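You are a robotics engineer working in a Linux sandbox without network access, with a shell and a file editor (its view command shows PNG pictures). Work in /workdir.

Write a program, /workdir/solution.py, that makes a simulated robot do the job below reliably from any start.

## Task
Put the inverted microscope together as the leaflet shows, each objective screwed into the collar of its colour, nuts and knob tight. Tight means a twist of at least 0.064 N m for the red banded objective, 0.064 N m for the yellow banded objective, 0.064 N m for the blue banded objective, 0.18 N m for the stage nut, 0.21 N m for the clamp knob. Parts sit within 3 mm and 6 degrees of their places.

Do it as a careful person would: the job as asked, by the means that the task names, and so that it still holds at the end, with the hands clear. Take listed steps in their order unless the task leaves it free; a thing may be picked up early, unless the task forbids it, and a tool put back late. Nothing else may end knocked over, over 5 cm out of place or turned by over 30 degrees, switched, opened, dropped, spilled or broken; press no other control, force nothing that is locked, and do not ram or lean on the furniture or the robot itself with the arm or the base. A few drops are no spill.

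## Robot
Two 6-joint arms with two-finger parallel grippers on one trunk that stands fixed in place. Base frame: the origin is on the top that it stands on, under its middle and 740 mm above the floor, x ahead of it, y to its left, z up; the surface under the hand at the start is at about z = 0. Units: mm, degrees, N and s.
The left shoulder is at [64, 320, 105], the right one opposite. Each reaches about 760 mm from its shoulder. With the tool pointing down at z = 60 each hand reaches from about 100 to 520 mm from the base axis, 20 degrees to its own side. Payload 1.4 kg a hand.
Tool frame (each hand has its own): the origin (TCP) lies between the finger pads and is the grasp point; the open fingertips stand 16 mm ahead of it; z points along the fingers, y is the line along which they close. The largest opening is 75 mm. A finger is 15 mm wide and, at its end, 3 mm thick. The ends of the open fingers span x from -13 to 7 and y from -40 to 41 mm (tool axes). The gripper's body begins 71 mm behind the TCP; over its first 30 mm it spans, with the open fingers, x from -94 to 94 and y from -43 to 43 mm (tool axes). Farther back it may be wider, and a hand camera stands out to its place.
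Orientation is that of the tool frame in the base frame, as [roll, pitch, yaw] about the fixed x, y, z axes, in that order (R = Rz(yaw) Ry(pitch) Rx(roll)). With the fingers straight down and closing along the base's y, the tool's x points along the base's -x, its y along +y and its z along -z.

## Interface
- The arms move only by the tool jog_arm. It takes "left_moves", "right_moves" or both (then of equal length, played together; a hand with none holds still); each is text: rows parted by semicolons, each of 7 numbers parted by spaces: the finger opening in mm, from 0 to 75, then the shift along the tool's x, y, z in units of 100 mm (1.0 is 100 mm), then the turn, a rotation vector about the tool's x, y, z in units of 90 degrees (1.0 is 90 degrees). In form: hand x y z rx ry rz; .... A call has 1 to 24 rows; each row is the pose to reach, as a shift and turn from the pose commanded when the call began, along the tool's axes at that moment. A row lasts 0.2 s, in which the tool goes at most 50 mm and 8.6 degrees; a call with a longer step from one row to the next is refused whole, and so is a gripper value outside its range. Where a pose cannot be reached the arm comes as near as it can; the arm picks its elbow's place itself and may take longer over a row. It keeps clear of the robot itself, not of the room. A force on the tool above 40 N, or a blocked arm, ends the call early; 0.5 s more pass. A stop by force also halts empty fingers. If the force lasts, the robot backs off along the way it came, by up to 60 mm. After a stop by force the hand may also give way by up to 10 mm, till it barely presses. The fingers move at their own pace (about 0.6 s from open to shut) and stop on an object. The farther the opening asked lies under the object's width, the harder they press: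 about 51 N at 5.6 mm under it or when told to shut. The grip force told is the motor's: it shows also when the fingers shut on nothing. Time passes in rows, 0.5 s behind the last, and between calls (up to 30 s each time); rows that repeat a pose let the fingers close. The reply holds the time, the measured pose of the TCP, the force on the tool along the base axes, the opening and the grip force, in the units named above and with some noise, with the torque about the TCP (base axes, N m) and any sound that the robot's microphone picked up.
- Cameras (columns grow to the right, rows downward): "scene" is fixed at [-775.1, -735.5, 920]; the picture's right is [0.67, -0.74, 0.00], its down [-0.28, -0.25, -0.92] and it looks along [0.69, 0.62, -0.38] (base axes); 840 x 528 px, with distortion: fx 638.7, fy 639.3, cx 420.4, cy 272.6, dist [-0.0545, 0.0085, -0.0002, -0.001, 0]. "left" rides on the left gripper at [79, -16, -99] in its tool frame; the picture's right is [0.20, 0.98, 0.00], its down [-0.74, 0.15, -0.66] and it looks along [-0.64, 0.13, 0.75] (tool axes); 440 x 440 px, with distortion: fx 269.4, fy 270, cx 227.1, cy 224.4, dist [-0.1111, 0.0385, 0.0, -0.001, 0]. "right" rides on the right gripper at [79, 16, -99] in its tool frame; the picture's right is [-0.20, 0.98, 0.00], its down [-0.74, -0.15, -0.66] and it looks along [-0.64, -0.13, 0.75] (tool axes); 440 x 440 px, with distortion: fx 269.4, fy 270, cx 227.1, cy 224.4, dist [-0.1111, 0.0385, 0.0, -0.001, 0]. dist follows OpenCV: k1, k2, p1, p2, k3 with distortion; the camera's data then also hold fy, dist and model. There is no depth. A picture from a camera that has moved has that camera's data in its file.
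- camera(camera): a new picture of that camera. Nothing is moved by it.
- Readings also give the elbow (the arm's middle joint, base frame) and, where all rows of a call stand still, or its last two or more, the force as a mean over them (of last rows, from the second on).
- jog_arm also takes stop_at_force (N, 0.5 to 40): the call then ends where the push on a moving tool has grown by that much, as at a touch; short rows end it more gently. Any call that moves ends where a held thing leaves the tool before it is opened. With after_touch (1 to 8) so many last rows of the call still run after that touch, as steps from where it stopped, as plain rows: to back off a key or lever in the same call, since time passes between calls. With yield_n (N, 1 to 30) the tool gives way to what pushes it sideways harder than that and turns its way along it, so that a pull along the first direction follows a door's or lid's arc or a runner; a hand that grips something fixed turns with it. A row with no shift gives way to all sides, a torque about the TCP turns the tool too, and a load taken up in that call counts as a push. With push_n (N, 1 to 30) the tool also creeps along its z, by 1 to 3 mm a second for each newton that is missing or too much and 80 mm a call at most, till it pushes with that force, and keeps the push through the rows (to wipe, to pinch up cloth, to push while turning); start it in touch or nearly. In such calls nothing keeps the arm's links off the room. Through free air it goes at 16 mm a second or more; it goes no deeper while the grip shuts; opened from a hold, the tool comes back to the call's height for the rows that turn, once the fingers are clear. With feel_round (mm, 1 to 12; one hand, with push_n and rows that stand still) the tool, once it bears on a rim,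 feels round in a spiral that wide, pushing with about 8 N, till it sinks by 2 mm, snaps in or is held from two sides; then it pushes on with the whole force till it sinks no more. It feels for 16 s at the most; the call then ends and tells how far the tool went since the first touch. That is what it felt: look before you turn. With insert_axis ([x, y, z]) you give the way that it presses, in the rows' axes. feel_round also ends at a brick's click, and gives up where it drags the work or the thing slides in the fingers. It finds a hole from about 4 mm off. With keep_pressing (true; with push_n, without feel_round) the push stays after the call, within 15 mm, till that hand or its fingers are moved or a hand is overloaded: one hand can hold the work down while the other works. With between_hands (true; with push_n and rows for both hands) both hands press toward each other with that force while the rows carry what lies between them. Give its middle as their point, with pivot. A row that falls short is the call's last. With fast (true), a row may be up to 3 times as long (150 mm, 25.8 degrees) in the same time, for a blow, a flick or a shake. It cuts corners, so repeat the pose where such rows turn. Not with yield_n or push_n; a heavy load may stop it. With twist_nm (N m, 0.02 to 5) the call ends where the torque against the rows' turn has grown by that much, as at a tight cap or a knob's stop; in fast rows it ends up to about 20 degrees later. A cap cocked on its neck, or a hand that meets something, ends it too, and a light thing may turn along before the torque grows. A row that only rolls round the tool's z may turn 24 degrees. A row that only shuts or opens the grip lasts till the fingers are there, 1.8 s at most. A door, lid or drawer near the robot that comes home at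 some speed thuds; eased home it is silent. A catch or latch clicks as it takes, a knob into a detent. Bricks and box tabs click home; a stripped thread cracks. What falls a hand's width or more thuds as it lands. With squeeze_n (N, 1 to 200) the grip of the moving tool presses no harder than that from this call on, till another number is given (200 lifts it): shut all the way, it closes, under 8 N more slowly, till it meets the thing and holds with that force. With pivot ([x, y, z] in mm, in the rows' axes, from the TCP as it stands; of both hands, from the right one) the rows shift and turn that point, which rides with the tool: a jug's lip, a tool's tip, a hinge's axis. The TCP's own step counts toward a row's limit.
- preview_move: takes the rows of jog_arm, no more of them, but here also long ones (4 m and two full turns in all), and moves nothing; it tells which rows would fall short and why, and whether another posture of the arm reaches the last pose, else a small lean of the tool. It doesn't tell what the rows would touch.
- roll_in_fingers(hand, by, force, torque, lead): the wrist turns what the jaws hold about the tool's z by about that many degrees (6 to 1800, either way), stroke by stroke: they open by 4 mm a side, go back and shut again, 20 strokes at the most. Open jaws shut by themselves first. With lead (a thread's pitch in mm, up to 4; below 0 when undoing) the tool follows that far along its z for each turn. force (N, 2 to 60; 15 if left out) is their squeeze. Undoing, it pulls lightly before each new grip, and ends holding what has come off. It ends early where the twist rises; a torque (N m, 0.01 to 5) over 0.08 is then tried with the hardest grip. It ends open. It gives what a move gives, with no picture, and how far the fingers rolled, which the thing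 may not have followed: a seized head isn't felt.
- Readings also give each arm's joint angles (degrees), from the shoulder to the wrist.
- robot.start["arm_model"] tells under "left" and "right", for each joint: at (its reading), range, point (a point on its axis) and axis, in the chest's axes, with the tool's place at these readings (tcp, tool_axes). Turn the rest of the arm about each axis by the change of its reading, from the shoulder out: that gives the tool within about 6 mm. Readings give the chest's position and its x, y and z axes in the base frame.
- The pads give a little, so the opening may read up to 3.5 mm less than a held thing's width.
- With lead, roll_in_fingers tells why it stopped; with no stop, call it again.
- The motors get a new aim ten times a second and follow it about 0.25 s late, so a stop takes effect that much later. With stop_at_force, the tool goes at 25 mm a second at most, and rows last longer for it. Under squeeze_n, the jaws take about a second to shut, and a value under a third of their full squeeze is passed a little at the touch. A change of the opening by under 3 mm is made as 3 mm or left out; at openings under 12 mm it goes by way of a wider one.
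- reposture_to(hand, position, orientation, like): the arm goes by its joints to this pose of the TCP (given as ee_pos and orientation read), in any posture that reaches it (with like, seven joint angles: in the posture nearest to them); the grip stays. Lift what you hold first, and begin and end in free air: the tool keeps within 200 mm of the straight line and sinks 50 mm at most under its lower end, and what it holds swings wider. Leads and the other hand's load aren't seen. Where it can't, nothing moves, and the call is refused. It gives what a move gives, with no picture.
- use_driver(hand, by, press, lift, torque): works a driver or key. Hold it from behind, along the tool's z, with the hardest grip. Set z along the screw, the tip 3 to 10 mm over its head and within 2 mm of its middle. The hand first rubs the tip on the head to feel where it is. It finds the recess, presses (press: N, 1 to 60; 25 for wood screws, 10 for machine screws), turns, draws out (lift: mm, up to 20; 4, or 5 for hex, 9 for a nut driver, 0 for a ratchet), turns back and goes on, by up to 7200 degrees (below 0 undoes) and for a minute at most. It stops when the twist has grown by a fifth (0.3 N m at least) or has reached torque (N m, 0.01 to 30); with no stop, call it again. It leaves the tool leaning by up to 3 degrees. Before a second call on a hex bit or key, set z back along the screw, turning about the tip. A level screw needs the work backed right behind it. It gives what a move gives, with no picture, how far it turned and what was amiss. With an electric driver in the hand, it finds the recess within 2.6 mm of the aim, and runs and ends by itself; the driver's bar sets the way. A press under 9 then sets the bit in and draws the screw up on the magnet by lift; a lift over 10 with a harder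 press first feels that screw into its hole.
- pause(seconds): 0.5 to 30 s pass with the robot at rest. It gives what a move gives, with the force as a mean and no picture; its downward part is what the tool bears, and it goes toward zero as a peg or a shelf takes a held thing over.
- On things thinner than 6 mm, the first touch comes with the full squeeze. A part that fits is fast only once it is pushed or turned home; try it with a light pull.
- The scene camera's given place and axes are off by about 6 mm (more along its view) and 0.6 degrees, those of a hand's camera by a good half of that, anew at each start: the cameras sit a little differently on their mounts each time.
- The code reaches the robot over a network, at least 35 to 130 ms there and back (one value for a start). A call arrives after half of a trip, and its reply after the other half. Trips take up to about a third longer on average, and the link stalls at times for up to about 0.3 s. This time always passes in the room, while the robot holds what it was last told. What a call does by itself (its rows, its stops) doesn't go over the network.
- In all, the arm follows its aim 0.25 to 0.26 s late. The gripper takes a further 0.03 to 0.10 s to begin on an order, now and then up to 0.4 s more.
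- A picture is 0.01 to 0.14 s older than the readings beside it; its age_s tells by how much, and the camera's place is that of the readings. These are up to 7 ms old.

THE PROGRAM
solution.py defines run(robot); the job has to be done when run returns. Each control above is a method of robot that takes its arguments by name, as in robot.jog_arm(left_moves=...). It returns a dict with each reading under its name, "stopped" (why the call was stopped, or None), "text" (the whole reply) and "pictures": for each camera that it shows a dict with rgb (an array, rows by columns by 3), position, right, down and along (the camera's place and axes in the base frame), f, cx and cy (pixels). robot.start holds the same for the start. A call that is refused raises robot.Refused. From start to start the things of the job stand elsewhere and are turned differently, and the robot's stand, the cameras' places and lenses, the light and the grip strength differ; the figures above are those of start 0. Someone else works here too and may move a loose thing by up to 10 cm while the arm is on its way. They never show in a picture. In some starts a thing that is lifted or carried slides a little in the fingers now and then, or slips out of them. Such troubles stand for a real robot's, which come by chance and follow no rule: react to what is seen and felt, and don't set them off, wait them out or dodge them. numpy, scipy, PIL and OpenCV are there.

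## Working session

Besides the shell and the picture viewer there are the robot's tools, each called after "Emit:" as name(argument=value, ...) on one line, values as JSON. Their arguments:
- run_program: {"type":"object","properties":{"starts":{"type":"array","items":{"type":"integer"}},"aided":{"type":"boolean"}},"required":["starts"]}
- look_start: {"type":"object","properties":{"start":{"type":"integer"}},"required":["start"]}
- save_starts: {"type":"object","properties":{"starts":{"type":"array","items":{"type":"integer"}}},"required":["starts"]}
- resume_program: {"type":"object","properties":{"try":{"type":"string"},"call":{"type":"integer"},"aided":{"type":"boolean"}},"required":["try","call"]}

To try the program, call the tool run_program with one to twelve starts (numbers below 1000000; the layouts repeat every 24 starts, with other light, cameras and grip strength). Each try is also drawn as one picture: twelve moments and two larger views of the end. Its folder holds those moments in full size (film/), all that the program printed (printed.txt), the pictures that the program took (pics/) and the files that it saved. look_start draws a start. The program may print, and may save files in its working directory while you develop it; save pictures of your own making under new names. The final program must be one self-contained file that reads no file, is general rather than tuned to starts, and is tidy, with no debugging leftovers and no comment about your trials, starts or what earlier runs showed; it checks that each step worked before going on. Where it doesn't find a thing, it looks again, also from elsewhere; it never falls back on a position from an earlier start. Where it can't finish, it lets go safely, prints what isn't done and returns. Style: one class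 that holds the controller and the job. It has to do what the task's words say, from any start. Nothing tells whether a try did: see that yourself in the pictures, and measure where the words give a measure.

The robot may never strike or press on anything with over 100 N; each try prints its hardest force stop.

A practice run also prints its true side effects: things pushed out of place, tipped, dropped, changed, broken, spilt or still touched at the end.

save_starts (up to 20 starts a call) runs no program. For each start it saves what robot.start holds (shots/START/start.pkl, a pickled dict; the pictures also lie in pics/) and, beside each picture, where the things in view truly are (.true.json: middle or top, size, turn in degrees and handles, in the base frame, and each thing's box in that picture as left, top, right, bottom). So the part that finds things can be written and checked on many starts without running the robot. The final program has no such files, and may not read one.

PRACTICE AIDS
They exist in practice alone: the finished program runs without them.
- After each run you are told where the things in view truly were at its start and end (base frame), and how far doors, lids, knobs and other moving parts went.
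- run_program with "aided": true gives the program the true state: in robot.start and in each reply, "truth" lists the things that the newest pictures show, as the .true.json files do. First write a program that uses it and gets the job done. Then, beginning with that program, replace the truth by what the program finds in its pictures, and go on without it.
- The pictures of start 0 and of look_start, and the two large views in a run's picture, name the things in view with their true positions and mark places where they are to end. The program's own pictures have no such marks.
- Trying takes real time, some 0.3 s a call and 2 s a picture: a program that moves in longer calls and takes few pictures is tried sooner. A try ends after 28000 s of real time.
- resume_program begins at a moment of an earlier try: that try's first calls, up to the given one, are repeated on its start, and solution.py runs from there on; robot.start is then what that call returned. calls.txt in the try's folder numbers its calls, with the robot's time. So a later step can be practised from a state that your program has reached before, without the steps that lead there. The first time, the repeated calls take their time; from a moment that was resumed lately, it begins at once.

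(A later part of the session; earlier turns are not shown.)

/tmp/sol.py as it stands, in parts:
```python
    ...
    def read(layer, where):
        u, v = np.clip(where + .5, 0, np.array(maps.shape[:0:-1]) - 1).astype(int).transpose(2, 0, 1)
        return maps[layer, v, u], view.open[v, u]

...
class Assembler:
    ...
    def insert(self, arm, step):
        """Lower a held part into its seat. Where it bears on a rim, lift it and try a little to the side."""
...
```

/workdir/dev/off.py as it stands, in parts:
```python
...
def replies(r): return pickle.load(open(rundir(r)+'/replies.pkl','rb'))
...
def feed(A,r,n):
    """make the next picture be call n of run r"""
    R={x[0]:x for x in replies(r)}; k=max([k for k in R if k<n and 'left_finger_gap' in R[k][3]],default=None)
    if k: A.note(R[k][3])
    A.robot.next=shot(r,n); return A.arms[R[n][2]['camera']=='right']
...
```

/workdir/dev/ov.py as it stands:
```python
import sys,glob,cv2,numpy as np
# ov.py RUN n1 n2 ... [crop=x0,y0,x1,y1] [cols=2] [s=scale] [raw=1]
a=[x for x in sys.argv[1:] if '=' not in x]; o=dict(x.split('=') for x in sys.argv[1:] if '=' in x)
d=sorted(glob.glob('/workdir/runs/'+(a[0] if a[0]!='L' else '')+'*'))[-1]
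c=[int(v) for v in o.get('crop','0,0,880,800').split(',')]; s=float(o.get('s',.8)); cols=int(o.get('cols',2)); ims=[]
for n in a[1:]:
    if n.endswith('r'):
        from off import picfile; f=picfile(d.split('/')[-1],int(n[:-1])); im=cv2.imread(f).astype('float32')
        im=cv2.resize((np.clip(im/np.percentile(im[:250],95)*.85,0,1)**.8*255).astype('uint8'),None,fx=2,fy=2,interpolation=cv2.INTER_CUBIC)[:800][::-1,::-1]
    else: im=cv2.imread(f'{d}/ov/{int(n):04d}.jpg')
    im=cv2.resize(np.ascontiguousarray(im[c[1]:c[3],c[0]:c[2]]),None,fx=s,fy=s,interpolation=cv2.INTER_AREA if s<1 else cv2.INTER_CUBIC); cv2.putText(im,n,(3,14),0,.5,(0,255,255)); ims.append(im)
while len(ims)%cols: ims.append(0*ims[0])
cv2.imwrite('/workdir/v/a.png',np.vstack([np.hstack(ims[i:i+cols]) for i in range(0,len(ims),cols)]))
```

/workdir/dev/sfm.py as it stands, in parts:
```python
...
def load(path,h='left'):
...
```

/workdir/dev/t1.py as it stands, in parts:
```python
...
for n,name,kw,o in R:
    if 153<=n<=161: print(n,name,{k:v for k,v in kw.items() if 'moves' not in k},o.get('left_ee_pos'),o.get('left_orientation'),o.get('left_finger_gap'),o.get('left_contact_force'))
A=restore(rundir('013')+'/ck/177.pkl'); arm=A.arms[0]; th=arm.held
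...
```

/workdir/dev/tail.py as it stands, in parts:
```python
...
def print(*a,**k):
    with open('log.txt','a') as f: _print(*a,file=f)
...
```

```bash
cd /workdir; python3 dev/ov.py 040_start28 357 359 361 363 361r 363r cols=3 s=.6; cp v/a.png v/b.png; python3 dev/ov.py 040_start33 395 404 406 cols=3 s=.6; awk -F'[][ ]' '$2>=378 && $2<=392' runs/040_start33/log.txt | grep -v travel | cut -c1-170
```

```text
[378 890s] look left 263/468 s31 nosepiece40 plate44 nut34 nut63 dish61 pillar87 arm73 filter46
[378 890s] CK stage nut 2 brought
[380 892s] look left 247/460 s18 nosepiece43 plate41 nut31 nut64 dish53 pillar79 arm72 filter66
[380 892s] lined [-1.21 -2.49 19.49 -0.87  0.25  0.  ]
[381 895s]   above [-0.04 -1.38 14.12 -0.67 -0.01 -0.  ] [ 0.7 -0.7  1.5]
[382 897s] pecked [ 0. -0.  0.] [ 0.48 -0.57  9.98  0.32 -0.08 -0.  ] [-1.5 -0.5 11.4]
[383 897s] look left 209/349 s15 nosepiece35 plate42 nut20 nut57 dish59 pillar86 arm76 filter62
[383 897s] seen [ 1.05 -0.82 10.41  0.57 -0.11  0.  ]
[384 900s] pressed [ 0.31 -0.39  8.37  0.46 -0.6  -0.  ] [-6.2  1.1 21.9] [ 0.96  1.16  4.33 -0.05  0.98  0.24]
[385 900s] look left 205/367 s63 nosepiece37 plate40 nut32 nut59 dish65 pillar88 arm72 filter43
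[385 900s] seen [ 1.81  0.16  9.9   0.75 -0.71 -0.  ]
[386 905s] pressed [ 1.74  0.9   7.43  0.59 -0.93 -0.  ] [-6.1  2.9 30. ] [ 4.41  1.98  5.5  -0.63  1.97  0.15]
[387 905s] far stage nut 0.41 0.58 0.17 0.29 [-0.9   0.03  0.73  0.36  4.22  0.04]
[387 905s] look left 203/357 s64 nosepiece34 plate41 nut57 dish67 pillar84 arm77 filter43
[387 905s] seen [ 2.    0.95  9.41 -2.62  1.32 -0.  ]
[390 911s] look left 249/470 s45 nosepiece36 plate40 nut27 nut64 dish49 pillar75 arm65 filter77
[390 911s] lined [-0.71 -0.34 16.34 -1.1   0.8  -0.  ]
[391 915s]   above [-0.16 -0.83 13.64 -0.12  0.05  0.  ] [0.6 0.3 0.3]
[392 917s] pecked [0. 0. 0.] [ 0.4   0.45 10.3   0.15 -0.09 -0.  ] [-0.6  0.6  7.9]
```

View /workdir/v/b.png

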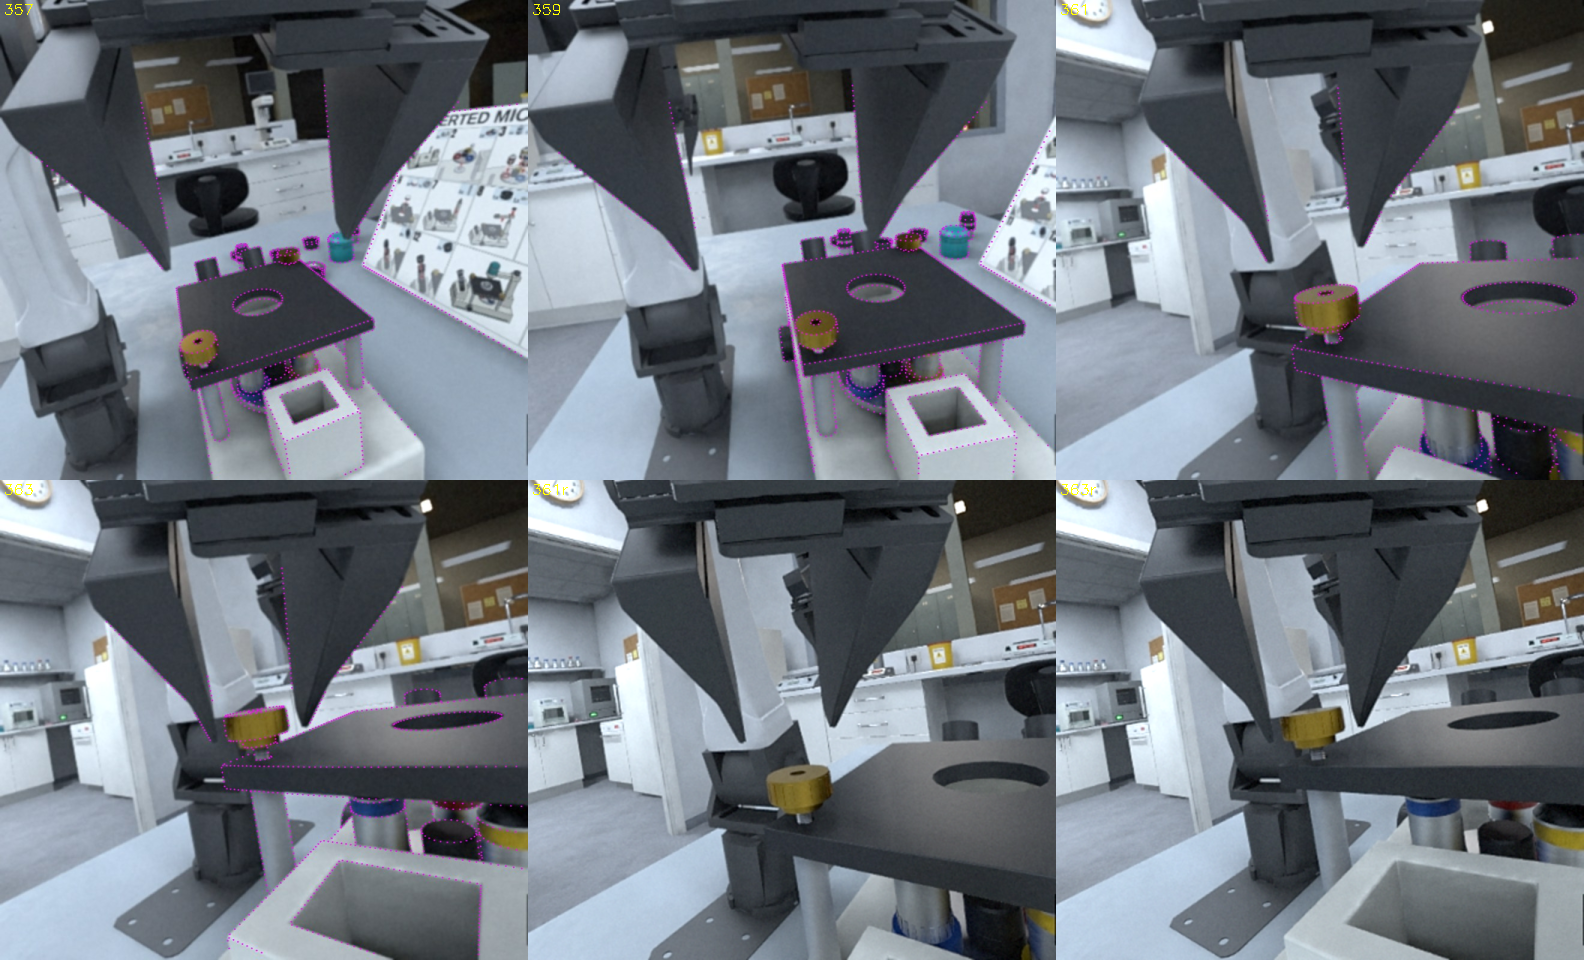

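View /workdir/v/a.png

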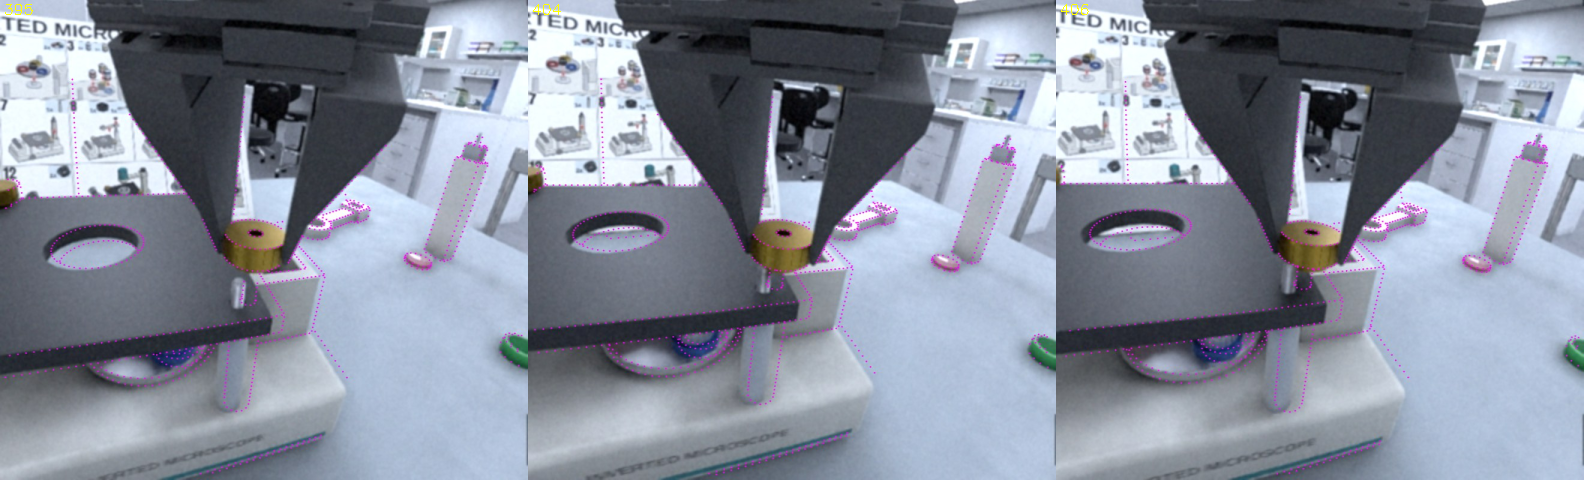

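```bash
cd /workdir; python3 - <<'E'
import re,glob,numpy as np
for d in sorted(glob.glob('runs/035_*')+glob.glob('runs/040_*')):
    R=np.array([[float(x) for x in m] for m in re.findall(r'look \w+ (\d+)/(\d+) s(\d+)',open(d+'/log.txt').read())]); R=R[R[:,1]>150]
    q=R[:,0]/R[:,1]; print(d[5:],len(R),'ratio pct',np.percentile(q,[1,5,25,50]).round(2),'n<.65',(q<.65).sum(),'surprise',np.percentile(R[:,2],[50,90,99]).round())
E
for s in 31 25; do echo == $s; grep -A22 -m1 -E "CK TROUBLE a part slipped" runs/040_start$s/log.txt | grep -v travel | cut -c1-150; done; echo; awk -F'[][ ]' '$2>=738 && $2<=775' runs/040_start25/log.txt | grep -v travel | cut -c1-170
```

```text
035_start11 183 ratio pct [0.66 0.73 0.78 0.83] n<.65 2 surprise [ 5. 13. 51.]
035_start13 165 ratio pct [0.66 0.69 0.78 0.82] n<.65 0 surprise [ 4. 12. 49.]
035_start15 181 ratio pct [0.65 0.68 0.76 0.82] n<.65 4 surprise [ 5. 14. 84.]
035_start16 196 ratio pct [0.51 0.64 0.76 0.82] n<.65 12 surprise [ 5. 22. 62.]
035_start17 154 ratio pct [0.66 0.74 0.81 0.84] n<.65 1 surprise [ 4. 12. 58.]
035_start18 151 ratio pct [0.61 0.69 0.75 0.79] n<.65 3 surprise [ 5. 16. 76.]
035_start19 157 ratio pct [0.66 0.72 0.79 0.85] n<.65 2 surprise [ 4. 10. 19.]
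035_start3 35 ratio pct [0.67 0.77 0.82 0.84] n<.65 1 surprise [ 7. 12. 22.]
035_start4 274 ratio pct [0.5  0.6  0.71 0.79] n<.65 37 surprise [ 7. 26. 52.]
035_start5 172 ratio pct [0.59 0.7  0.8  0.85] n<.65 4 surprise [ 6. 22. 70.]
040_start24 155 ratio pct [0.65 0.68 0.78 0.83] n<.65 1 surprise [ 4. 11. 27.]
040_start25 149 ratio pct [0.59 0.69 0.76 0.79] n<.65 4 surprise [ 5. 12. 50.]
040_start26 159 ratio pct [0.67 0.72 0.78 0.82] n<.65 1 surprise [ 5. 10. 41.]
040_start27 163 ratio pct [0.64 0.72 0.81 0.86] n<.65 3 surprise [ 4. 13. 36.]
040_start28 144 ratio pct [0.73 0.82 0.86 0.88] n<.65 0 surprise [ 4. 11. 18.]
040_start30 217 ratio pct [0.66 0.72 0.8  0.84] n<.65 2 surprise [ 4. 12. 43.]
040_start31 166 ratio pct [0.79 0.81 0.84 0.87] n<.65 0 surprise [2. 5. 9.]
040_start32 160 ratio pct [0.64 0.74 0.81 0.85] n<.65 3 surprise [ 4. 11. 30.]
040_start33 175 ratio pct [0.53 0.57 0.73 0.79] n<.65 21 surprise [16. 49. 84.]
040_start34 164 ratio pct [0.62 0.68 0.76 0.82] n<.65 4 surprise [ 4. 13. 25.]
040_start36 153 ratio pct [0.4  0.45 0.51 0.55] n<.65 136 surprise [ 19.  50. 124.]
040_start38 153 ratio pct [0.63 0.73 0.77 0.82] n<.65 2 surprise [ 4.  9. 17.]
== 31
[81 192s] CK TROUBLE a part slipped out of the fingers
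Trouble: a part slipped out of the fingers.
[86 199s] look left 167/222 s3 yellow69 blue76 ring69
[86 199s] FOUND red objective on its side 0.71 [160.69 471.64 131.37] ['red objective on its side 0.71', 'red objective on its side 0.71']
[89 206s] look left 174/202 s3 red~67 yellow72 blue73
[89 206s] relay yellow objective [112.55 538.41   0.     0.     0.   -14.39] inf 12.99
[89 206s] plan yellow objective left cost 13.11 pitch 0 width 22.5 [ 74.  13. 109.  55.   2.  -0.]
[91 226s] look left 243/281 s5 red~57 yellow66 blue72 eyepiece73 eyecup82 eyecup81
[93 230s] look left 183/232 s3 red~50 yellow66 blue74 knob82 eyepiece56 eyecup73
[95 234s] gripped 21.1 22.5 [ 0.49 -0.16 -0.5  -0.07 -0.26 -0.33] 58.0
[97 236s] look left 238/266 s3 red~50 yellow70 eyepiece72 eyecup87 eyecup81
[97 236s] in hand [ 0.54 -0.01 -1.21  0.08 -0.35 -0.  ] 21.1 [-0.6  0.7 -2.7]
[99 238s] look left 285/317 s4 red~69 yellow70 blue76 eyepiece75 eyecup83 eyecup86
[99 238s] CK yellow objective brought
[101 242s] look left 229/283 s4 red~66 yellow64 blue71 eyepiece71
[101 242s] lined [ 0.81 -1.94  8.1   0.1   0.19 -0.  ]
[106 249s] look left 38/45 s0 yellow67
[106 249s] inspected [-0.43 -0.4  -0.    0.01 -0.02  0.  ] 0.67
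[106 249s] CK yellow objective relayed
== 25
[216 478s] CK TROUBLE a part slipped out of the fingers
Trouble: a part slipped out of the fingers.
[221 486s] look left 205/272 s8 nosepiece55 red56 yellow32 blue64 dish74
[221 486s] FOUND stage plate 0.77 [229.93   3.43 103.22] ['stage plate 0.77', 'stage plate 0.54', 'stage plate 0.53']
[223 492s] look left 242/288 s4 plate75 dish80 pillar70 filter72
[223 492s] plan stage plate left cost 22.1 pitch 14 width 57.5 [-57.   8. 120.  50.  14. -70.]
[225 498s] look left 240/287 s3 plate80 nut70 nut62 pillar73 arm75
[227 502s] look left 193/240 s2 plate76 nut56 pillar68
[229 505s] gripped 55.9 57.5 [-1.15 -0.31 -0.49 -0.17  0.12  0.08] 57.4
[231 507s] slip stage plate [ 0.23 -0.1   0.79  0.12 -1.13  0.04] 1.12
[231 507s] look left 202/260 s11 plate71 nut62 pillar79 arm66
[231 507s] in hand [-0.67 -0.57 -0.27  0.16 -0.41  0.1 ] 55.9 [ 0.7  0.  -6.1]
[235 517s] look left 375/457 s18 stand77 plate73 ring70 condenser74 housing82
[235 517s] CK stage plate brought
[237 519s] look left 378/463 s4 stand76 plate72 ring68 condenser70 housing79
[237 519s] lined [ 0.23 -0.66 30.31 -0.4   0.32 -0.05]
[238 522s]   above [ 0.94 -0.69 24.9  -0.52  0.06 -0.03] [ 1.5  0.9 -2.3]
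[239 524s] pecked [ 0. -0.  0.] [-0.39  0.26 17.99  0.08 -0.12  0.13] [ 1.4 -0.4 -3.1]
[240 526s] pressed [ 0.11 -0.59 12.52 -0.12 -0.12  0.03] [ 0.8 -0.2  0.3] [-0.58 -0.29 -0.6  -0.21 -0.05  0.21]

[738 1527s] look left 129/147 s5 eyepiece78
[740 1531s] look left 126/180 s4 eyepiece64
[742 1534s] gripped 28.6 29.7 [ 1.18 -1.41 -0.19  0.4   0.32  0.54] 58.5
[743 1536s] forget eyepiece
[743 1536s] CK TROUBLE a part slipped out of the fingers
[748 1544s] look left 0/0 s0 []
[748 1544s] FOUND eyepiece on its side 0.7 [489.77 624.62 -35.32] ['eyepiece on its side 0.70', 'eyepiece on its side 0.51']
[748 1544s] plan eyepiece left cost 19.31 pitch 35 width 29.7 [ 59.  -2. 130.  20.  -2.   5.]
[750 1551s] look left 270/315 s6 eyepiece~63 eyepiece78 eyecup88 eyecup80
[752 1555s] look left 236/304 s5 eyepiece~63 eyepiece66 eyecup83 eyecup73
[754 1558s] gripped 28.9 29.7 [-1.05 -0.45 -0.49  0.3   0.12  0.27] 58.3
[756 1560s] slip eyepiece [-0.41 -0.02 -1.13 -0.05  0.2  -0.02] 1.19
[756 1560s] look left 247/309 s4 eyepiece~64 eyepiece66 eyecup87 eyecup82
[756 1560s] in hand [-2.01  0.26 -0.47  0.26  2.06 -0.19] 28.9 [ 0.5  0.2 -2.2]
[759 1565s] look left 291/373 s5 stand77 nut50 eyepiece71 eyecup80
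[759 1565s] CK eyepiece 1 brought
[761 1568s] look left 311/395 s7 stand80 plate83 nut54 eyepiece67 eyecup82
[761 1568s] lined [ 2.56 -1.26 27.13 -0.82 -0.84 -0.  ]
[762 1570s]   above [ 1.62 -1.97 23.92 -0.54 -0.55  0.  ] [1.9 1.4 0.6]
[763 1572s] pecked [0. 0. 0.] [ 0.55  0.39 17.65 -0.21  0.03 -0.  ] [1.4 1.7 0.4]
[764 1574s] pressed [ 0.15 -0.18 11.87  0.26  0.08  0.  ] [0.6 2.1 0.1] [-1.01  0.62 -0.67 -0.01  0.12 -0.1 ]
[765 1576s] pressed [ 0.41  0.06  7.59  0.22 -0.06 -0.  ] [-2.  -0.4  0.2] [-0.86  0.78  0.06 -0.24  0.23 -0.08]
[766 1578s] pressed [-0.22  0.16  2.85 -0.04 -0.03 -0.  ] [-1.2 -1.6  1.4] [-0.44  0.77  0.09 -0.27  0.18 -0.11]
[767 1579s] pressed [0.32 0.37 1.72 0.58 0.18 0.  ] [-2.6  2.4  8.8] [ 1.5   0.98  3.09 -0.46  0.71  0.13]
[768 1579s] look left 315/410 s8 stand83 plate86 nut44 eyepiece60 eyecup79
[768 1579s] seen [-0.92  0.87  3.04  0.54 -0.02 -0.  ]
[769 1582s] pressed [-1.19  0.27  0.99  0.42  0.51 -0.  ] [-6.5  3.4 11.4] [ 4.32  0.88  4.25 -0.35  1.39  0.1 ]
[770 1582s] far eyepiece 0.58 0.65 0.36 0.4 [-0.53 -1.27  0.05 -1.62  0.74 -0.04]
[770 1582s] look left 313/397 s7 stand86 plate83 nut46 eyepiece62 eyecup79
[770 1582s] seen [-1.18  1.01  1.36  0.1   0.23 -0.  ]
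[774 1588s] look left 92/136 s5 eyepiece66
[774 1588s] inspected [-0.39  0.15  0.27 -0.13 -0.36 -0.  ] 0.66
[774 1588s] CK eyepiece 1 done
[774 1588s] CK TROUBLE there is no grip for the eyepiece on its side
```

```bash
cd /workdir; awk -F'[][ ]' '$2>=424 && $2<=532' runs/040_start26/log.txt | grep -v travel | cut -c1-200; echo ====; awk -F'[][ ]' '$2>=958 && $2<=1100' runs/040_start30/log.txt | grep -v -E "travel|look left|pressed|above|pecked" | cut -c1-200
```

```text
[425 965s] look right 251/340 s8 nosepiece59 blue58 plate66 nut32 pillar51 arm85 filter74
[428 975s] look right 127/177 s7 pillar28 arm70 filter42
[432 984s] look right 144/215 s19 pillar46 arm80
[434 990s] look right 204/328 s10 pillar37 arm78
[434 990s] forget lamp pillar
[434 990s] CK TROUBLE the lamp pillar is not where it was
[441 1004s] look left 128/154 s2 arm73 filter61
[443 1009s] look left 108/130 s2 arm76 filter59
[445 1014s] look left 226/270 s5 nosepiece59 plate72 nut69 arm79 filter70
[447 1019s] look left 273/319 s5 plate76 nut71 arm73 filter60
[449 1027s] look left 194/209 s3 knob88 eyepiece74 eyepiece80 eyecup81
[451 1033s] look left 365/406 s10 plate21 nut64 knob88 condenser75 housing82 eyepiece70 eyepiece76 eyecup76 eyecup79
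[453 1039s] look left 331/395 s7 stand79 plate67 knob84 condenser64 housing78 eyepiece69 eyepiece77 eyecup76 eyecup74
[455 1049s] look left 96/111 s1 arm77
[455 1049s] FOUND lamp pillar on its edge 0.59 [ 320.28 -278.43   66.57] ['lamp pillar 0.47', 'lamp pillar on its side 0.49', 'lamp pillar on its side 0.47', 'lamp pillar on its edge 0.59']
[455 1049s] plan lamp pillar on its edge right cost 24.43 pitch -35 width 26 [-27.   5. 137.  39.  34.  90.]
[459 1066s] look right 63/127 s9 pillar~37
[459 1066s] forget lamp pillar on its edge
[459 1066s] FOUND lamp pillar on its side 0.76 [ 314.83 -278.34   66.72] ['lamp pillar on its side 0.68', 'lamp pillar on its side 0.76']
[459 1066s] forget lamp pillar on its side
[459 1066s] CK TROUBLE the lamp pillar on its side is not where it was
[465 1083s] look left 60/66 s1 knob90 eyepiece74 eyecup76
[468 1093s] look left 295/342 s13 nut51 condenser76 housing80 eyepiece73 eyecup83
[471 1102s] look left 334/387 s2 knob88 condenser73 housing75 eyepiece68 eyepiece77 eyecup69 eyecup78
[473 1110s] look left 51/51 s0 plate95
[475 1118s] look left 299/395 s1 nosepiece45 plate69 nut60 ring51 arm79 filter74
[475 1118s] FOUND lamp pillar on its side 0.63 [ 318.19 -283.91   65.24] ['lamp pillar on its side 0.63', 'lamp pillar on its side 0.55', 'lamp pillar on its edge 0.46']
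[475 1118s] plan lamp pillar on its side right cost 24.39 pitch -35 width 32 [-30.   5. 138.  38.  34.  88.]
[478 1132s] look right 54/128 s10 pillar~37
[478 1132s] forget lamp pillar on its side
[478 1132s] FOUND lamp pillar on its side 0.77 [ 313.5  -280.32   66.27] ['lamp pillar on its side 0.77', 'lamp pillar on its side 0.69', 'lamp pillar on its side 0.49', 'lamp pillar on its side 0.48'
[478 1132s] forget lamp pillar on its side
[478 1132s] CK TROUBLE the lamp pillar on its side is not where it was
[484 1150s] look left 11/11 s0 []
[486 1155s] look left 154/173 s1 housing73 eyepiece73 eyecup79
[488 1162s] look left 134/145 s2 plate90 arm71
[490 1170s] look left 94/103 s1 arm84 filter72
[490 1170s] FOUND lamp pillar on its side 0.72 [ 317.82 -283.98   65.  ] ['lamp pillar on its side 0.72', 'lamp pillar on its side 0.46', 'lamp pillar on its side 0.67', 'lamp pillar on its side 0.47'
[492 1177s] look left 175/209 s3 pillar~72 arm75 filter68
[492 1177s] plan lamp pillar on its side right cost 24.38 pitch -35 width 32 [-29.   6. 137.  38.  35.  88.]
[496 1189s] look right 89/103 s68 pillar~83
[498 1193s] look right 104/117 s15 pillar~69
[500 1197s] gripped 31.6 32 [ 0.92  0.26 -1.5  -0.08  0.1  -0.33] 53.9
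[502 1199s] look right 123/127 s1 pillar~74
[502 1199s] in hand [ 0.5   0.05 -2.15  0.01  0.65  0.12] 31.6 [ 0.4  0.5 -4.3]
[502 1199s] set down 0 23.12
[505 1209s] look right 173/186 s4 pillar68 arm82
[505 1209s] CK lamp pillar brought
[507 1213s] look right 198/216 s3 pillar69 arm79
[507 1213s] lined [-1.42 -0.13  7.22  0.11 -0.33 -0.06]
[512 1220s] look right 87/118 s1 pillar63
[512 1220s] inspected [-1.79  0.62 -0.01 -0.01 -0.02 -0.15] 0.63
[512 1220s] CK lamp pillar tipped
[512 1220s] relay lamp pillar [ 233.96 -110.07    0.      0.      0.     32.1 ] inf 22.67
[512 1220s] plan lamp pillar right cost 41.63 pitch 28 width 32 [  6. -19. 122.  47.  -1.   5.]
[514 1230s] look right 180/213 s2 pillar74 arm84
[516 1235s] look right 201/253 s6 pillar68 arm84
[518 1238s] gripped 31.6 32 [-0.29 -0.92  0.51  0.01  0.01  0.07] 53.6
[520 1241s] look right 252/269 s2 pillar78 arm86
[520 1241s] in hand [ 1.24 -0.    0.39  0.01 -0.93 -0.31] 31.6 [-2.2 -0.6 -5.3]
[522 1245s] look right 315/373 s3 nosepiece40 yellow53 plate82 pillar74 arm80 filter59
[522 1245s] CK lamp pillar brought
[524 1249s] look right 272/317 s2 plate86 pillar74 arm86 filter67
[524 1249s] lined [ 2.33 -2.36  5.97 -0.15  0.08 -0.59]
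[529 1256s] slip lamp pillar [-0.34 -1.57 -0.    0.   -0.    0.49] 1.37
[529 1256s] look right 119/130 s1 pillar89
[529 1256s] inspected [ 0.62 -1.28 -0.1   0.08  0.02 -0.21] 0.89
[529 1256s] CK lamp pillar relayed
[529 1256s] plan lamp pillar left cost 22.64 pitch 35 width 26 [-68.  15.  92.  36.   4. -11.]
====
[963 1997s] gripped 28.8 29.7 [-0.39  0.76  0.21 -0.01  0.23  0.46] 51.0
[965 1999s] slip eyepiece [-1.26 -0.07 -1.44 -0.03  0.75  0.11] 1.65
[965 1999s] in hand [-1.97  0.28 -0.31  0.11  1.58 -0.1 ] 28.8 [-2.2 -3.9 -3. ]
[967 2005s] forget eyepiece
[967 2005s] CK eyepiece 1 brought
[969 2008s] lined [ 3.11 -1.01 29.88 -0.63 -0.41 -0.  ]
[976 2021s] seen [-1.03  0.8   0.34 -0.09  0.09  0.  ]
[980 2026s] inspected [-0.38  0.3   0.26 -0.21 -0.3  -0.  ] 0.66
[980 2026s] CK eyepiece 1 done
[1010 2106s] FOUND eyepiece on its side 0.65 [316.01 487.8  -60.02] ['eyepiece on its side 0.65', 'eyepiece on its side 0.48']
[1010 2106s] plan eyepiece on its side left cost 13.91 pitch -35 width 29.7 [ 58.  32. 100.  65. -28. -56.]
[1018 2125s] gripped 28.9 29.7 [-0.04  0.47  1.15 -0.03  0.05  0.25] 50.8
[1020 2127s] slip eyepiece on its side [-1.12 -0.04 -0.88 -0.08  1.3   0.03] 1.35
[1020 2127s] in hand [-1.04  0.18  0.95 -0.04  1.74 -0.01] 28.8 [ 0.2  0.3 -1.5]
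[1020 2127s] set down 0 11.37
[1024 2138s] CK eyepiece brought
[1026 2142s] lined [-1.27 -2.21  8.88 -0.48  0.57 -0.  ]
[1031 2150s] slip eyepiece [-5.52 -2.45  0.    0.    0.   -2.48] 2.39
[1031 2150s] inspected [-3.72 -2.56  0.02 -0.02 -0.04 -0.  ] 0.7
[1031 2150s] CK eyepiece tipped
[1031 2150s] plan eyepiece left cost 20.38 pitch 40 width 29.7 [ 58.  -9. 138.  11.  -5.  10.]
[1037 2162s] gripped 28.7 29.7 [ 0.48 -0.02 -0.58  0.27 -0.03  0.  ] 51.0
[1038 2164s] forget eyepiece
[1038 2164s] CK TROUBLE a part slipped out of the fingers
[1043 2171s] FOUND eyepiece upside down 0.76 [251.93 653.28   0.03] ['eyepiece 0.58', 'eyepiece upside down 0.76', 'eyepiece upside down 0.46']
[1045 2176s] plan eyepiece upside down left cost 6.3 pitch 45 width 29.7 [ 61.   5. 131.  -2.   3.   1.]
[1051 2187s] gripped 28.8 29.7 [ 1.07 -0.01 -0.71  0.35  0.39  0.13] 50.9
[1053 2189s] slip eyepiece upside down [ 0.82  0.16 -1.25 -0.   -4.88  0.03] 1.14
[1053 2189s] far eyepiece upside down 0.57 0.63 0.28 0.32 [ 0.26  0.54 -0.03  1.01 -0.5   0.02]
[1053 2189s] in hand [ 1.52  0.12 -1.35  0.07 -4.31 -0.01] 28.8 [-0.4  1.1 -2.9]
[1053 2189s] set down -10 19.18
[1056 2201s] CK eyepiece on its side brought
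[1058 2206s] lined [ 0.5   3.09  7.93  0.31 -9.96  0.24]
[1063 2213s] slip eyepiece on its side [-5.46 -6.8   0.   -0.    0.    0.29] 2.44
[1063 2213s] far eyepiece on its side 0.48 0.36 0.22 0.08 [-5.29 -6.88  0.01 -0.    0.   -1.22]
[1063 2213s] inspected [-5.26 -6.09  0.03 -0.   -0.01  1.38] 0.47
[1063 2213s] CK eyepiece on its side tipped
[1063 2213s] relay eyepiece on its side [135.62 594.84   0.     0.     0.    67.85] inf 6.84
[1063 2213s] plan eyepiece on its side left cost 16.75 pitch 0 width 29.7 [ 75.  13. 114.  53.   2. -98.]
[1069 2227s] gripped 29.0 29.7 [0.85 1.   0.14 0.11 0.14 0.29] 51.2
[1070 2228s] forget eyepiece on its side
[1070 2228s] CK TROUBLE a part slipped out of the fingers
[1075 2238s] FOUND eyepiece on its side 0.62 [148.49 550.6  177.94] ['eyepiece on its side 0.62', 'eyepiece upside down 0.49']
[1077 2245s] plan eyepiece on its side left cost 19.66 pitch -35 width 29.7 [ 47.  30. 106.  69.  28.  45.]
[1084 2260s] gripped 28.6 29.7 [ 0.87 -1.13 -0.27  0.3   0.09  0.01] 50.8
[1086 2262s] far eyepiece on its side 0.55 0.59 0.36 0.38 [ 1.35 -0.08 -0.24  0.18 -1.25  0.47]
[1086 2262s] in hand [ 1.64  0.12  0.35  0.22  0.74 -0.31] 28.6 [ 0.7  0.2 -1.8]
[1086 2262s] set down 0 11.12
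[1089 2272s] far eyepiece 0.59 0.55 0.25 0.25 [ 1.14  0.21  0.    0.34 -2.6  -0.1 ]
[1089 2272s] CK eyepiece brought
[1091 2277s] lined [-1.34  0.16  6.94  0.05  0.18  0.  ]
[1096 2285s] slip eyepiece [-8.98  1.76  0.   -0.   -0.   -5.26] 3.02
[1096 2285s] inspected [-7.15  1.95 -0.01 -0.   -0.04  0.  ] 0.71
[1096 2285s] CK eyepiece tipped
[1096 2285s] plan eyepiece left cost 19.78 pitch 40 width 29.7 [ 74. -12. 140.  11.   1.   3.]
```

```bash
cd /workdir; awk -F'[][ ]' '$2>=416 && $2<=434' runs/040_start26/log.txt | cut -c1-220;  python3 dev/ov.py 040_start26 425 428 432 434 441 455 cols=3 s=.6; cp v/a.png v/b.png; awk -F'[][ ]' '$2>=950 && $2<=969' runs/040_start30/log.txt | cut -c1-220; ls runs/040_start30/ov | awk '$1>="0940" && $1<"0972"' | tr '\n' ' '
```

```text
[416 940s] pecked [0. 0. 0.] [-0.47 -0.02  0.76 -0.09 -0.07  0.  ] [1.5 0.4 0.7]
[417 942s] pressed [-0.12  0.49 -0.78  0.3  -0.16  0.  ] [ 1.2 -0.9  4.1] [ 0.67 -0.75  0.83 -0.07  0.26  0.24]
[418 942s] look left 383/472 s8 plate74 nut61 nut60 ring61 dish69 condenser73 housing76
[418 942s] seen [-0.15  1.19 -0.31  0.35  0.06 -0.  ]
[422 946s] look left 31/35 s0 dish70
[422 946s] inspected [-0.11 -0.   -0.5  -0.   -0.05  0.  ] 0.7
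[422 946s] CK culture dish done
[422 946s] relay lamp pillar [ 221.61 -125.28    0.     -0.     -0.   -148.1 ] inf 22.9
[422 946s] plan lamp pillar right cost 46.01 pitch 28 width 32 [ 29.   1. 105.  53. -19.  41.]
[422 946s] travel left [[ -3. -19. 110.  62.   2.  -7.] [ 93. -14.  92.  76.   1.  -4.]] 1 [21.18 45.  ] 20
[423 960s] travel right [[-30. -13.  93.  78.   0.  -0.] [ -8.  -9. 105.  72.  34. -69.]] 1 [45. 45.] 20
[425 965s] look right 251/340 s8 nosepiece59 blue58 plate66 nut32 pillar51 arm85 filter74
[425 965s] travel right [[ -8.  -9. 105.  72.  33. -68.] [ 37.  -0.  91.  77.  -4.  25.] [ 44.  25.  74.  70.  -3.  20.]] 68 [45.   37.22] 20
[428 975s] look right 127/177 s7 pillar28 arm70 filter42
[428 975s] travel right [[ 45.  24.  75.  69.  -3.  20.] [ 47.  17.  74.  72.  -4.  23.] [ 34.   1.  77.  83. -26.  66.] [ 27.   5.  80.  72. -17.  42.]] 52 [34.71 15.31] 20
[432 984s] look right 144/215 s19 pillar46 arm80
[434 990s] look right 204/328 s10 pillar37 arm78
[434 990s] forget lamp pillar
[434 990s] CK TROUBLE the lamp pillar is not where it was
[950 1976s] pressed [-0.83  0.59 -0.96  0.27 -0.02  0.  ] [-1.9 -4.   1.7] [ 0.74 -1.86  0.53  0.15  0.49  0.31]
[951 1976s] look left 446/539 s26 plate81 nut69 ring77 arm68 knob45 condenser79 housing63
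[951 1976s] seen [ 0.01 -0.24  0.54  0.66 -0.08 -0.  ]
[955 1981s] look left 116/134 s3 housing67
[955 1981s] inspected [-0.29 -0.16  0.36 -0.03  0.15 -0.  ] 0.67
[955 1981s] CK lamp housing done
[955 1981s] plan eyepiece left cost 20.57 pitch 35 width 29.7 [57. 38. 75. 31.  4. -0.]
[955 1981s] travel left [[ -5. -40. 102.  69.   2.   0.] [ 35.   4.  78.  49.   4.   0.] [ 57.  38.  61.  46.   4.  -0.]] 4 [ 4.66 44.48] 20
[958 1988s] look left 220/247 s3 eyepiece81 eyepiece82 eyecup89
[960 1992s] look left 264/349 s2 eyepiece64 eyepiece68 eyecup86
[963 1997s] gripped 28.8 29.7 [-0.39  0.76  0.21 -0.01  0.23  0.46] 51.0
[965 1999s] slip eyepiece [-1.26 -0.07 -1.44 -0.03  0.75  0.11] 1.65
[965 1999s] look left 95/141 s0 eyepiece62 eyepiece11
[965 1999s] in hand [-1.97  0.28 -0.31  0.11  1.58 -0.1 ] 28.8 [-2.2 -3.9 -3. ]
[965 1999s] travel left [[ 57.  37.  62.  45.   4.  -1.] [ 41.  -9. 102.  67. -14.  -6.]] 1 [13.69 15.  ] 20
[967 2005s] look left 318/398 s2 stand79 plate56 nut64 eyepiece66 eyepiece0 eyecup77 eyecup82
[967 2005s] forget eyepiece
[967 2005s] CK eyepiece 1 brought
[969 2008s] look left 340/410 s3 stand82 plate75 nut61 eyepiece66 eyecup77 eyecup81
[969 2008s] lined [ 3.11 -1.01 29.88 -0.63 -0.41 -0.  ]
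0941.jpg 0944.jpg 0946.jpg 0951.jpg 0955.jpg 0958.jpg 0960.jpg 0965.jpg 0967.jpg 0969.jpg 
```

View /workdir/v/b.png

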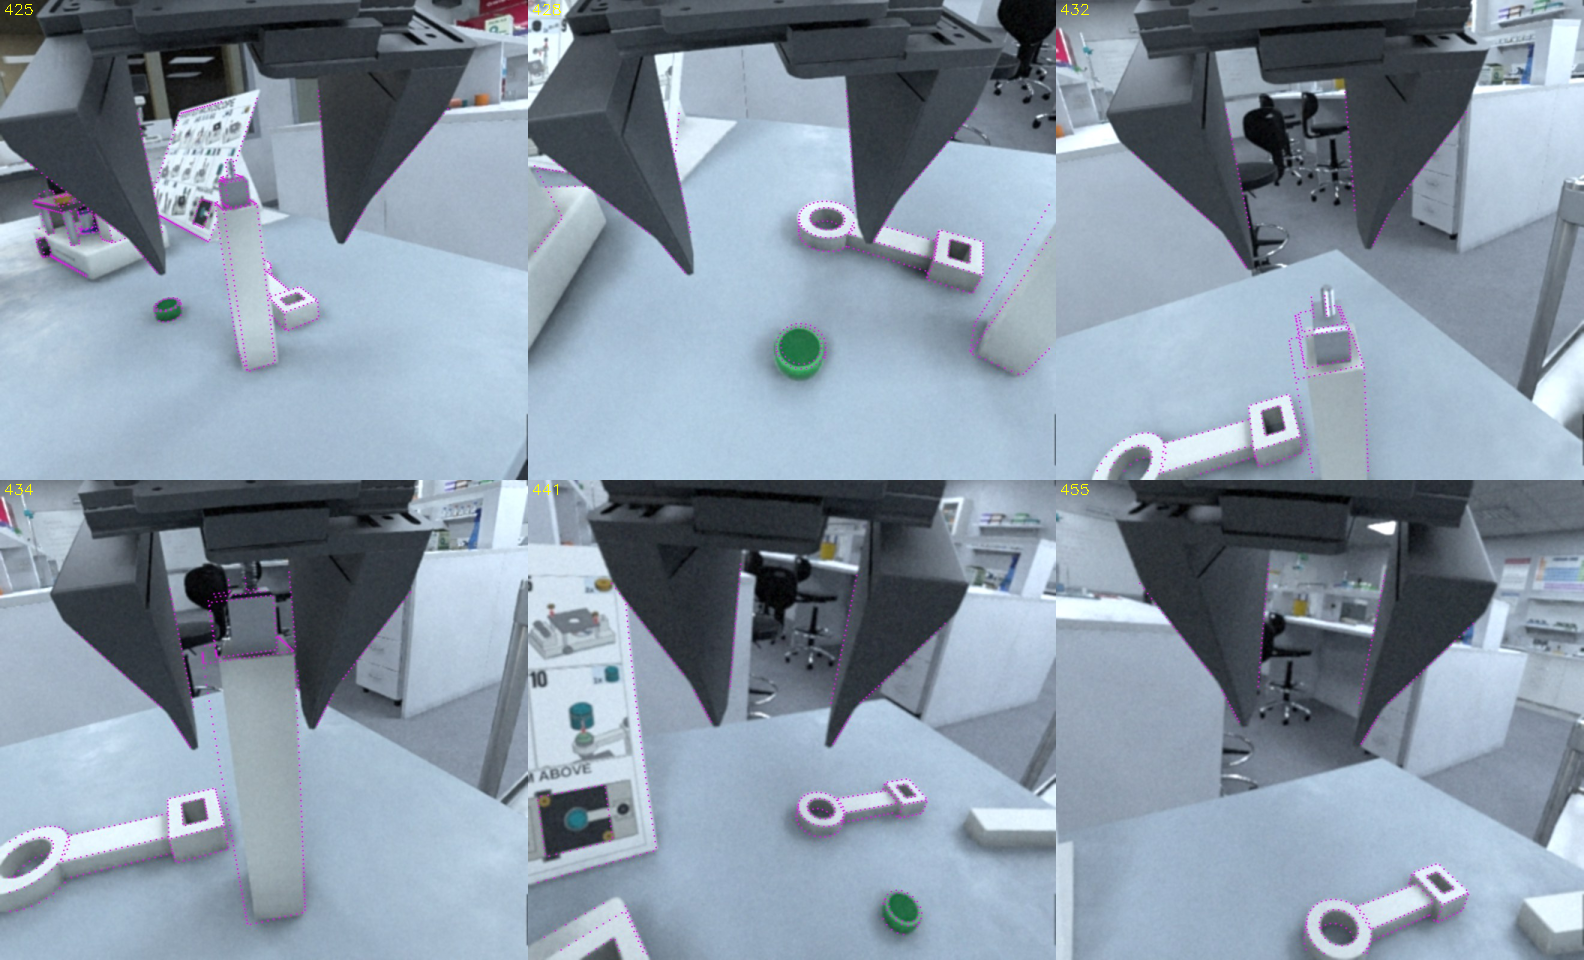

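```bash
cd /workdir; python3 dev/ov.py 040_start30 958 960 965 cols=3 s=.6; python3 - <<'E'
import sys; sys.path.insert(0,'dev')
from off import *
for l in pickle.load(open('runs/040_start30/looks.pkl','rb')):
    if l['n'] in (958,965): print(l['n'],l['tool'][:3,3],[(k,T[:3,3].round()) for k,T,c,m in l['things'] if 'eye' in k])
for x in replies('040_start30'):
    if 956<=x[0]<=967 and x[1]!='camera': print(x[0],x[3]['left_ee_pos'],x[3]['left_contact_force'],x[3]['left_finger_gap'],[t for t in x[3]['text'].split('\n') if 'sound' in t or 'hear' in t])
E
```

```text
958 [340.05 747.3  108.  ] [('eyepiece', array([345., 755.,   0.])), ('eyepiece', array([345., 755.,   0.])), ('eyecup', array([387., 626.,  -0.])), ('eyecup', array([264., 718.,  -0.]))]
965 [342.05 751.23 113.1 ] [('eyepiece', array([345., 757.,  69.])), ('eyepiece', array([345., 755.,   0.])), ('eyecup', array([387., 626.,  -0.])), ('eyecup', array([264., 718.,  -0.]))]
956 [399.7, 552.6, 271.9] [-2.4, -1.9, -3.1] 45.9 []
957 [339.9, 751.9, 112.4] [-1.7, -2.8, 0.0] 45.9 []
959 [342.4, 756.7, 54.4] [-0.7, -0.2, 1.3] 45.9 []
961 [341.3, 754.8, 47.8] [1.8, 4.9, 0.0] 45.9 []
962 [341.0, 754.5, 50.7] [2.4, 3.4, -1.5] 45.9 []
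963 [341.4, 754.3, 50.8] [1.9, 2.7, -0.7] 28.8 []
964 [342.8, 755.0, 118.1] [-2.2, -3.9, -3.0] 28.8 []
966 [289.1, 441.4, 176.1] [1.0, 0.7, 0.0] 28.8 []
```

View /workdir/v/a.png

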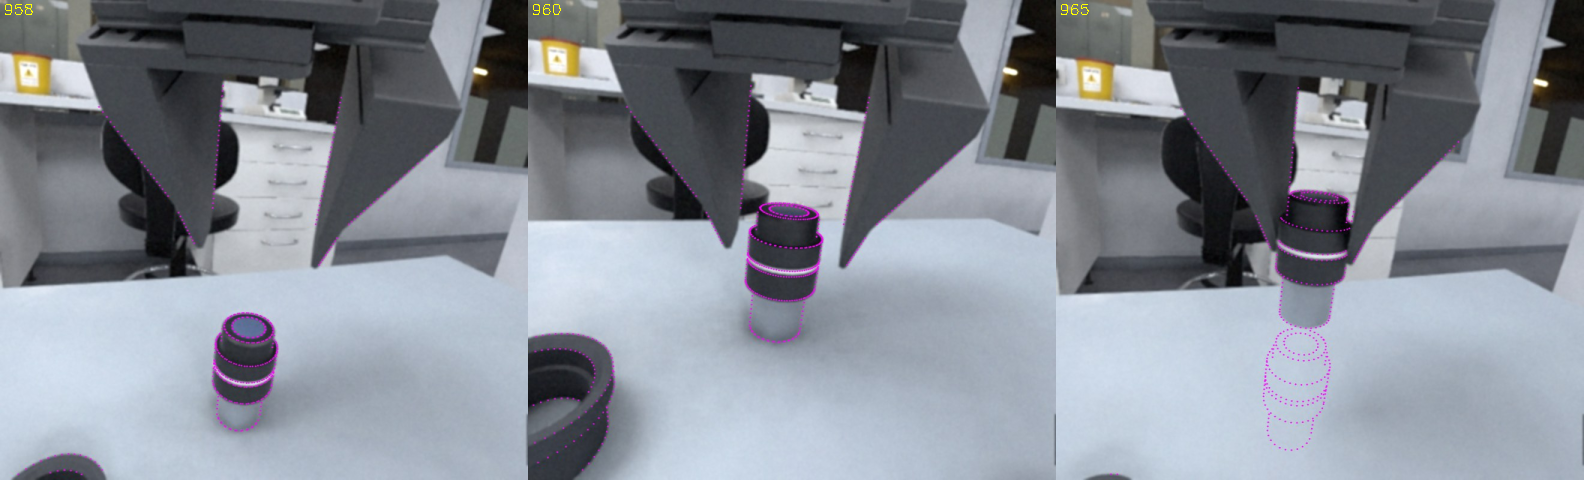

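```bash
cd /workdir; grep -E "FOUND|forget|CK survey" runs/040_start30/log.txt | cut -c1-120 | head -40; python3 - <<'E'
import sys; sys.path.insert(0,'dev')
from off import *
last=None
for l in pickle.load(open('runs/040_start30/looks.pkl','rb')):
    s=[(k,tuple(T[:2,3].round(-1)),m and round(m,2)) for k,T,c,m in l['things'] if 'eyep' in k]
    if l['n']<70: print(l['n'],[(k,int(p[0]),int(p[1]),m and float(m)) for k,p,m in s])
E
```

```text
[9 12s] FOUND stand 0.71 [251.51 281.34 -94.78] []
[9 12s] FOUND leaflet 0.81 [503.68 245.99   0.26] []
[9 12s] FOUND stage nut 0.75 [448.6  130.75  -0.  ] []
[9 12s] FOUND stage nut 0.75 [447.1  130.67  -0.02] []
[9 12s] FOUND lamp housing 0.67 [516.95 544.2   -0.  ] []
[9 12s] FOUND eyecup 0.66 [396.97 627.13   0.  ] []
[9 12s] FOUND condenser 0.61 [409.23 450.41   0.  ] []
[9 12s] FOUND eyepiece 0.6 [295.67 544.57  -0.01] []
[11 26s] FOUND lamp arm 0.68 [ 448.87 -125.51  -99.55] []
[13 35s] FOUND clamp knob 0.88 [317.83 657.34  -0.  ] []
[13 35s] FOUND eyecup 0.75 [263.   722.45   0.  ] []
[13 35s] FOUND dish ring 0.75 [354.02 545.01  -0.  ] []
[13 35s] FOUND eyepiece 0.75 [344.84 760.87  -0.  ] []
[13 35s] FOUND nosepiece 0.75 [167.96 544.76 -94.09] []
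[13 35s] FOUND red objective 0.7 [254.26 594.23  -0.01] []
[13 35s] FOUND blue objective 0.68 [ 86.3  607.8    0.01] []
[13 35s] FOUND yellow objective 0.6 [231.63 664.71   0.  ] []
[17 52s] FOUND stage plate 0.79 [183.15   6.6   78.92] []
[17 52s] FOUND culture dish 0.75 [ 277.72 -127.83    0.  ] []
[19 59s] forget lamp arm
[19 59s] FOUND lamp pillar 0.76 [ 345.33 -178.88   85.23] []
[19 59s] FOUND lamp arm 0.72 [ 402.81 -106.93 -125.52] []
[19 59s] FOUND light filter 0.64 [ 217.52 -159.51    0.  ] []
[21 64s] forget light filter
[30 94s] FOUND light filter 0.76 [ 215.56 -160.     -0.  ] []
[35 103s] CK survey
[45 124s] forget eyepiece
[45 124s] FOUND eyepiece 0.67 [345.29 755.97   0.01] []
[69 170s] forget red objective
[74 178s] FOUND red objective on its side 0.63 [248.12 613.93 -74.96] ['red objective on its side 0.63', 'red objective 
[237 536s] forget blue objective
[242 543s] FOUND blue objective on its side 0.58 [ 73.79 643.89 -70.04] ['blue objective on its side 0.58']
[438 972s] forget stage nut
[443 987s] FOUND stage nut 0.8 [378.39 188.18   0.  ] []
[967 2005s] forget eyepiece
[1010 2106s] FOUND eyepiece on its side 0.65 [316.01 487.8  -60.02] ['eyepiece on its side 0.65', 'eyepiece on its side 
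[1038 2164s] forget eyepiece
[1043 2171s] FOUND eyepiece upside down 0.76 [251.93 653.28   0.03] ['eyepiece 0.58', 'eyepiece upside down 0.76', 'eyep
[1070 2228s] forget eyepiece on its side
[1075 2238s] FOUND eyepiece on its side 0.62 [148.49 550.6  177.94] ['eyepiece on its side 0.62', 'eyepiece upside down 
9 []
11 [('eyepiece', 290, 540, None)]
13 [('eyepiece', 290, 540, 0.74)]
15 [('eyepiece', 290, 540, 0.72), ('eyepiece', 340, 760, 0.72)]
17 [('eyepiece', 290, 540, None), ('eyepiece', 340, 760, None)]
19 [('eyepiece', 290, 540, None), ('eyepiece', 340, 760, None)]
21 [('eyepiece', 290, 540, None), ('eyepiece', 340, 760, None)]
23 [('eyepiece', 290, 540, None), ('eyepiece', 340, 760, None)]
26 [('eyepiece', 290, 540, None), ('eyepiece', 340, 760, None)]
28 [('eyepiece', 290, 540, None), ('eyepiece', 340, 760, None)]
30 [('eyepiece', 290, 540, None), ('eyepiece', 340, 760, None)]
33 [('eyepiece', 290, 540, None), ('eyepiece', 340, 760, None)]
35 [('eyepiece', 290, 540, None), ('eyepiece', 340, 760, None)]
39 [('eyepiece', 290, 540, 0.22), ('eyepiece', 340, 760, 0.75)]
41 [('eyepiece', 290, 540, 0.32), ('eyepiece', 340, 760, None)]
45 [('eyepiece', 290, 540, 0.22), ('eyepiece', 350, 760, 0.73)]
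49 [('eyepiece', 350, 760, None), ('eyepiece', 340, 760, None)]
51 [('eyepiece', 350, 760, None), ('eyepiece', 340, 760, None)]
56 [('eyepiece', 350, 760, None), ('eyepiece', 340, 760, None)]
60 [('eyepiece', 350, 760, None), ('eyepiece', 340, 760, None)]
63 [('eyepiece', 340, 760, 0.68), ('eyepiece', 340, 760, 0.68)]
65 [('eyepiece', 340, 760, None), ('eyepiece', 340, 760, None)]
```

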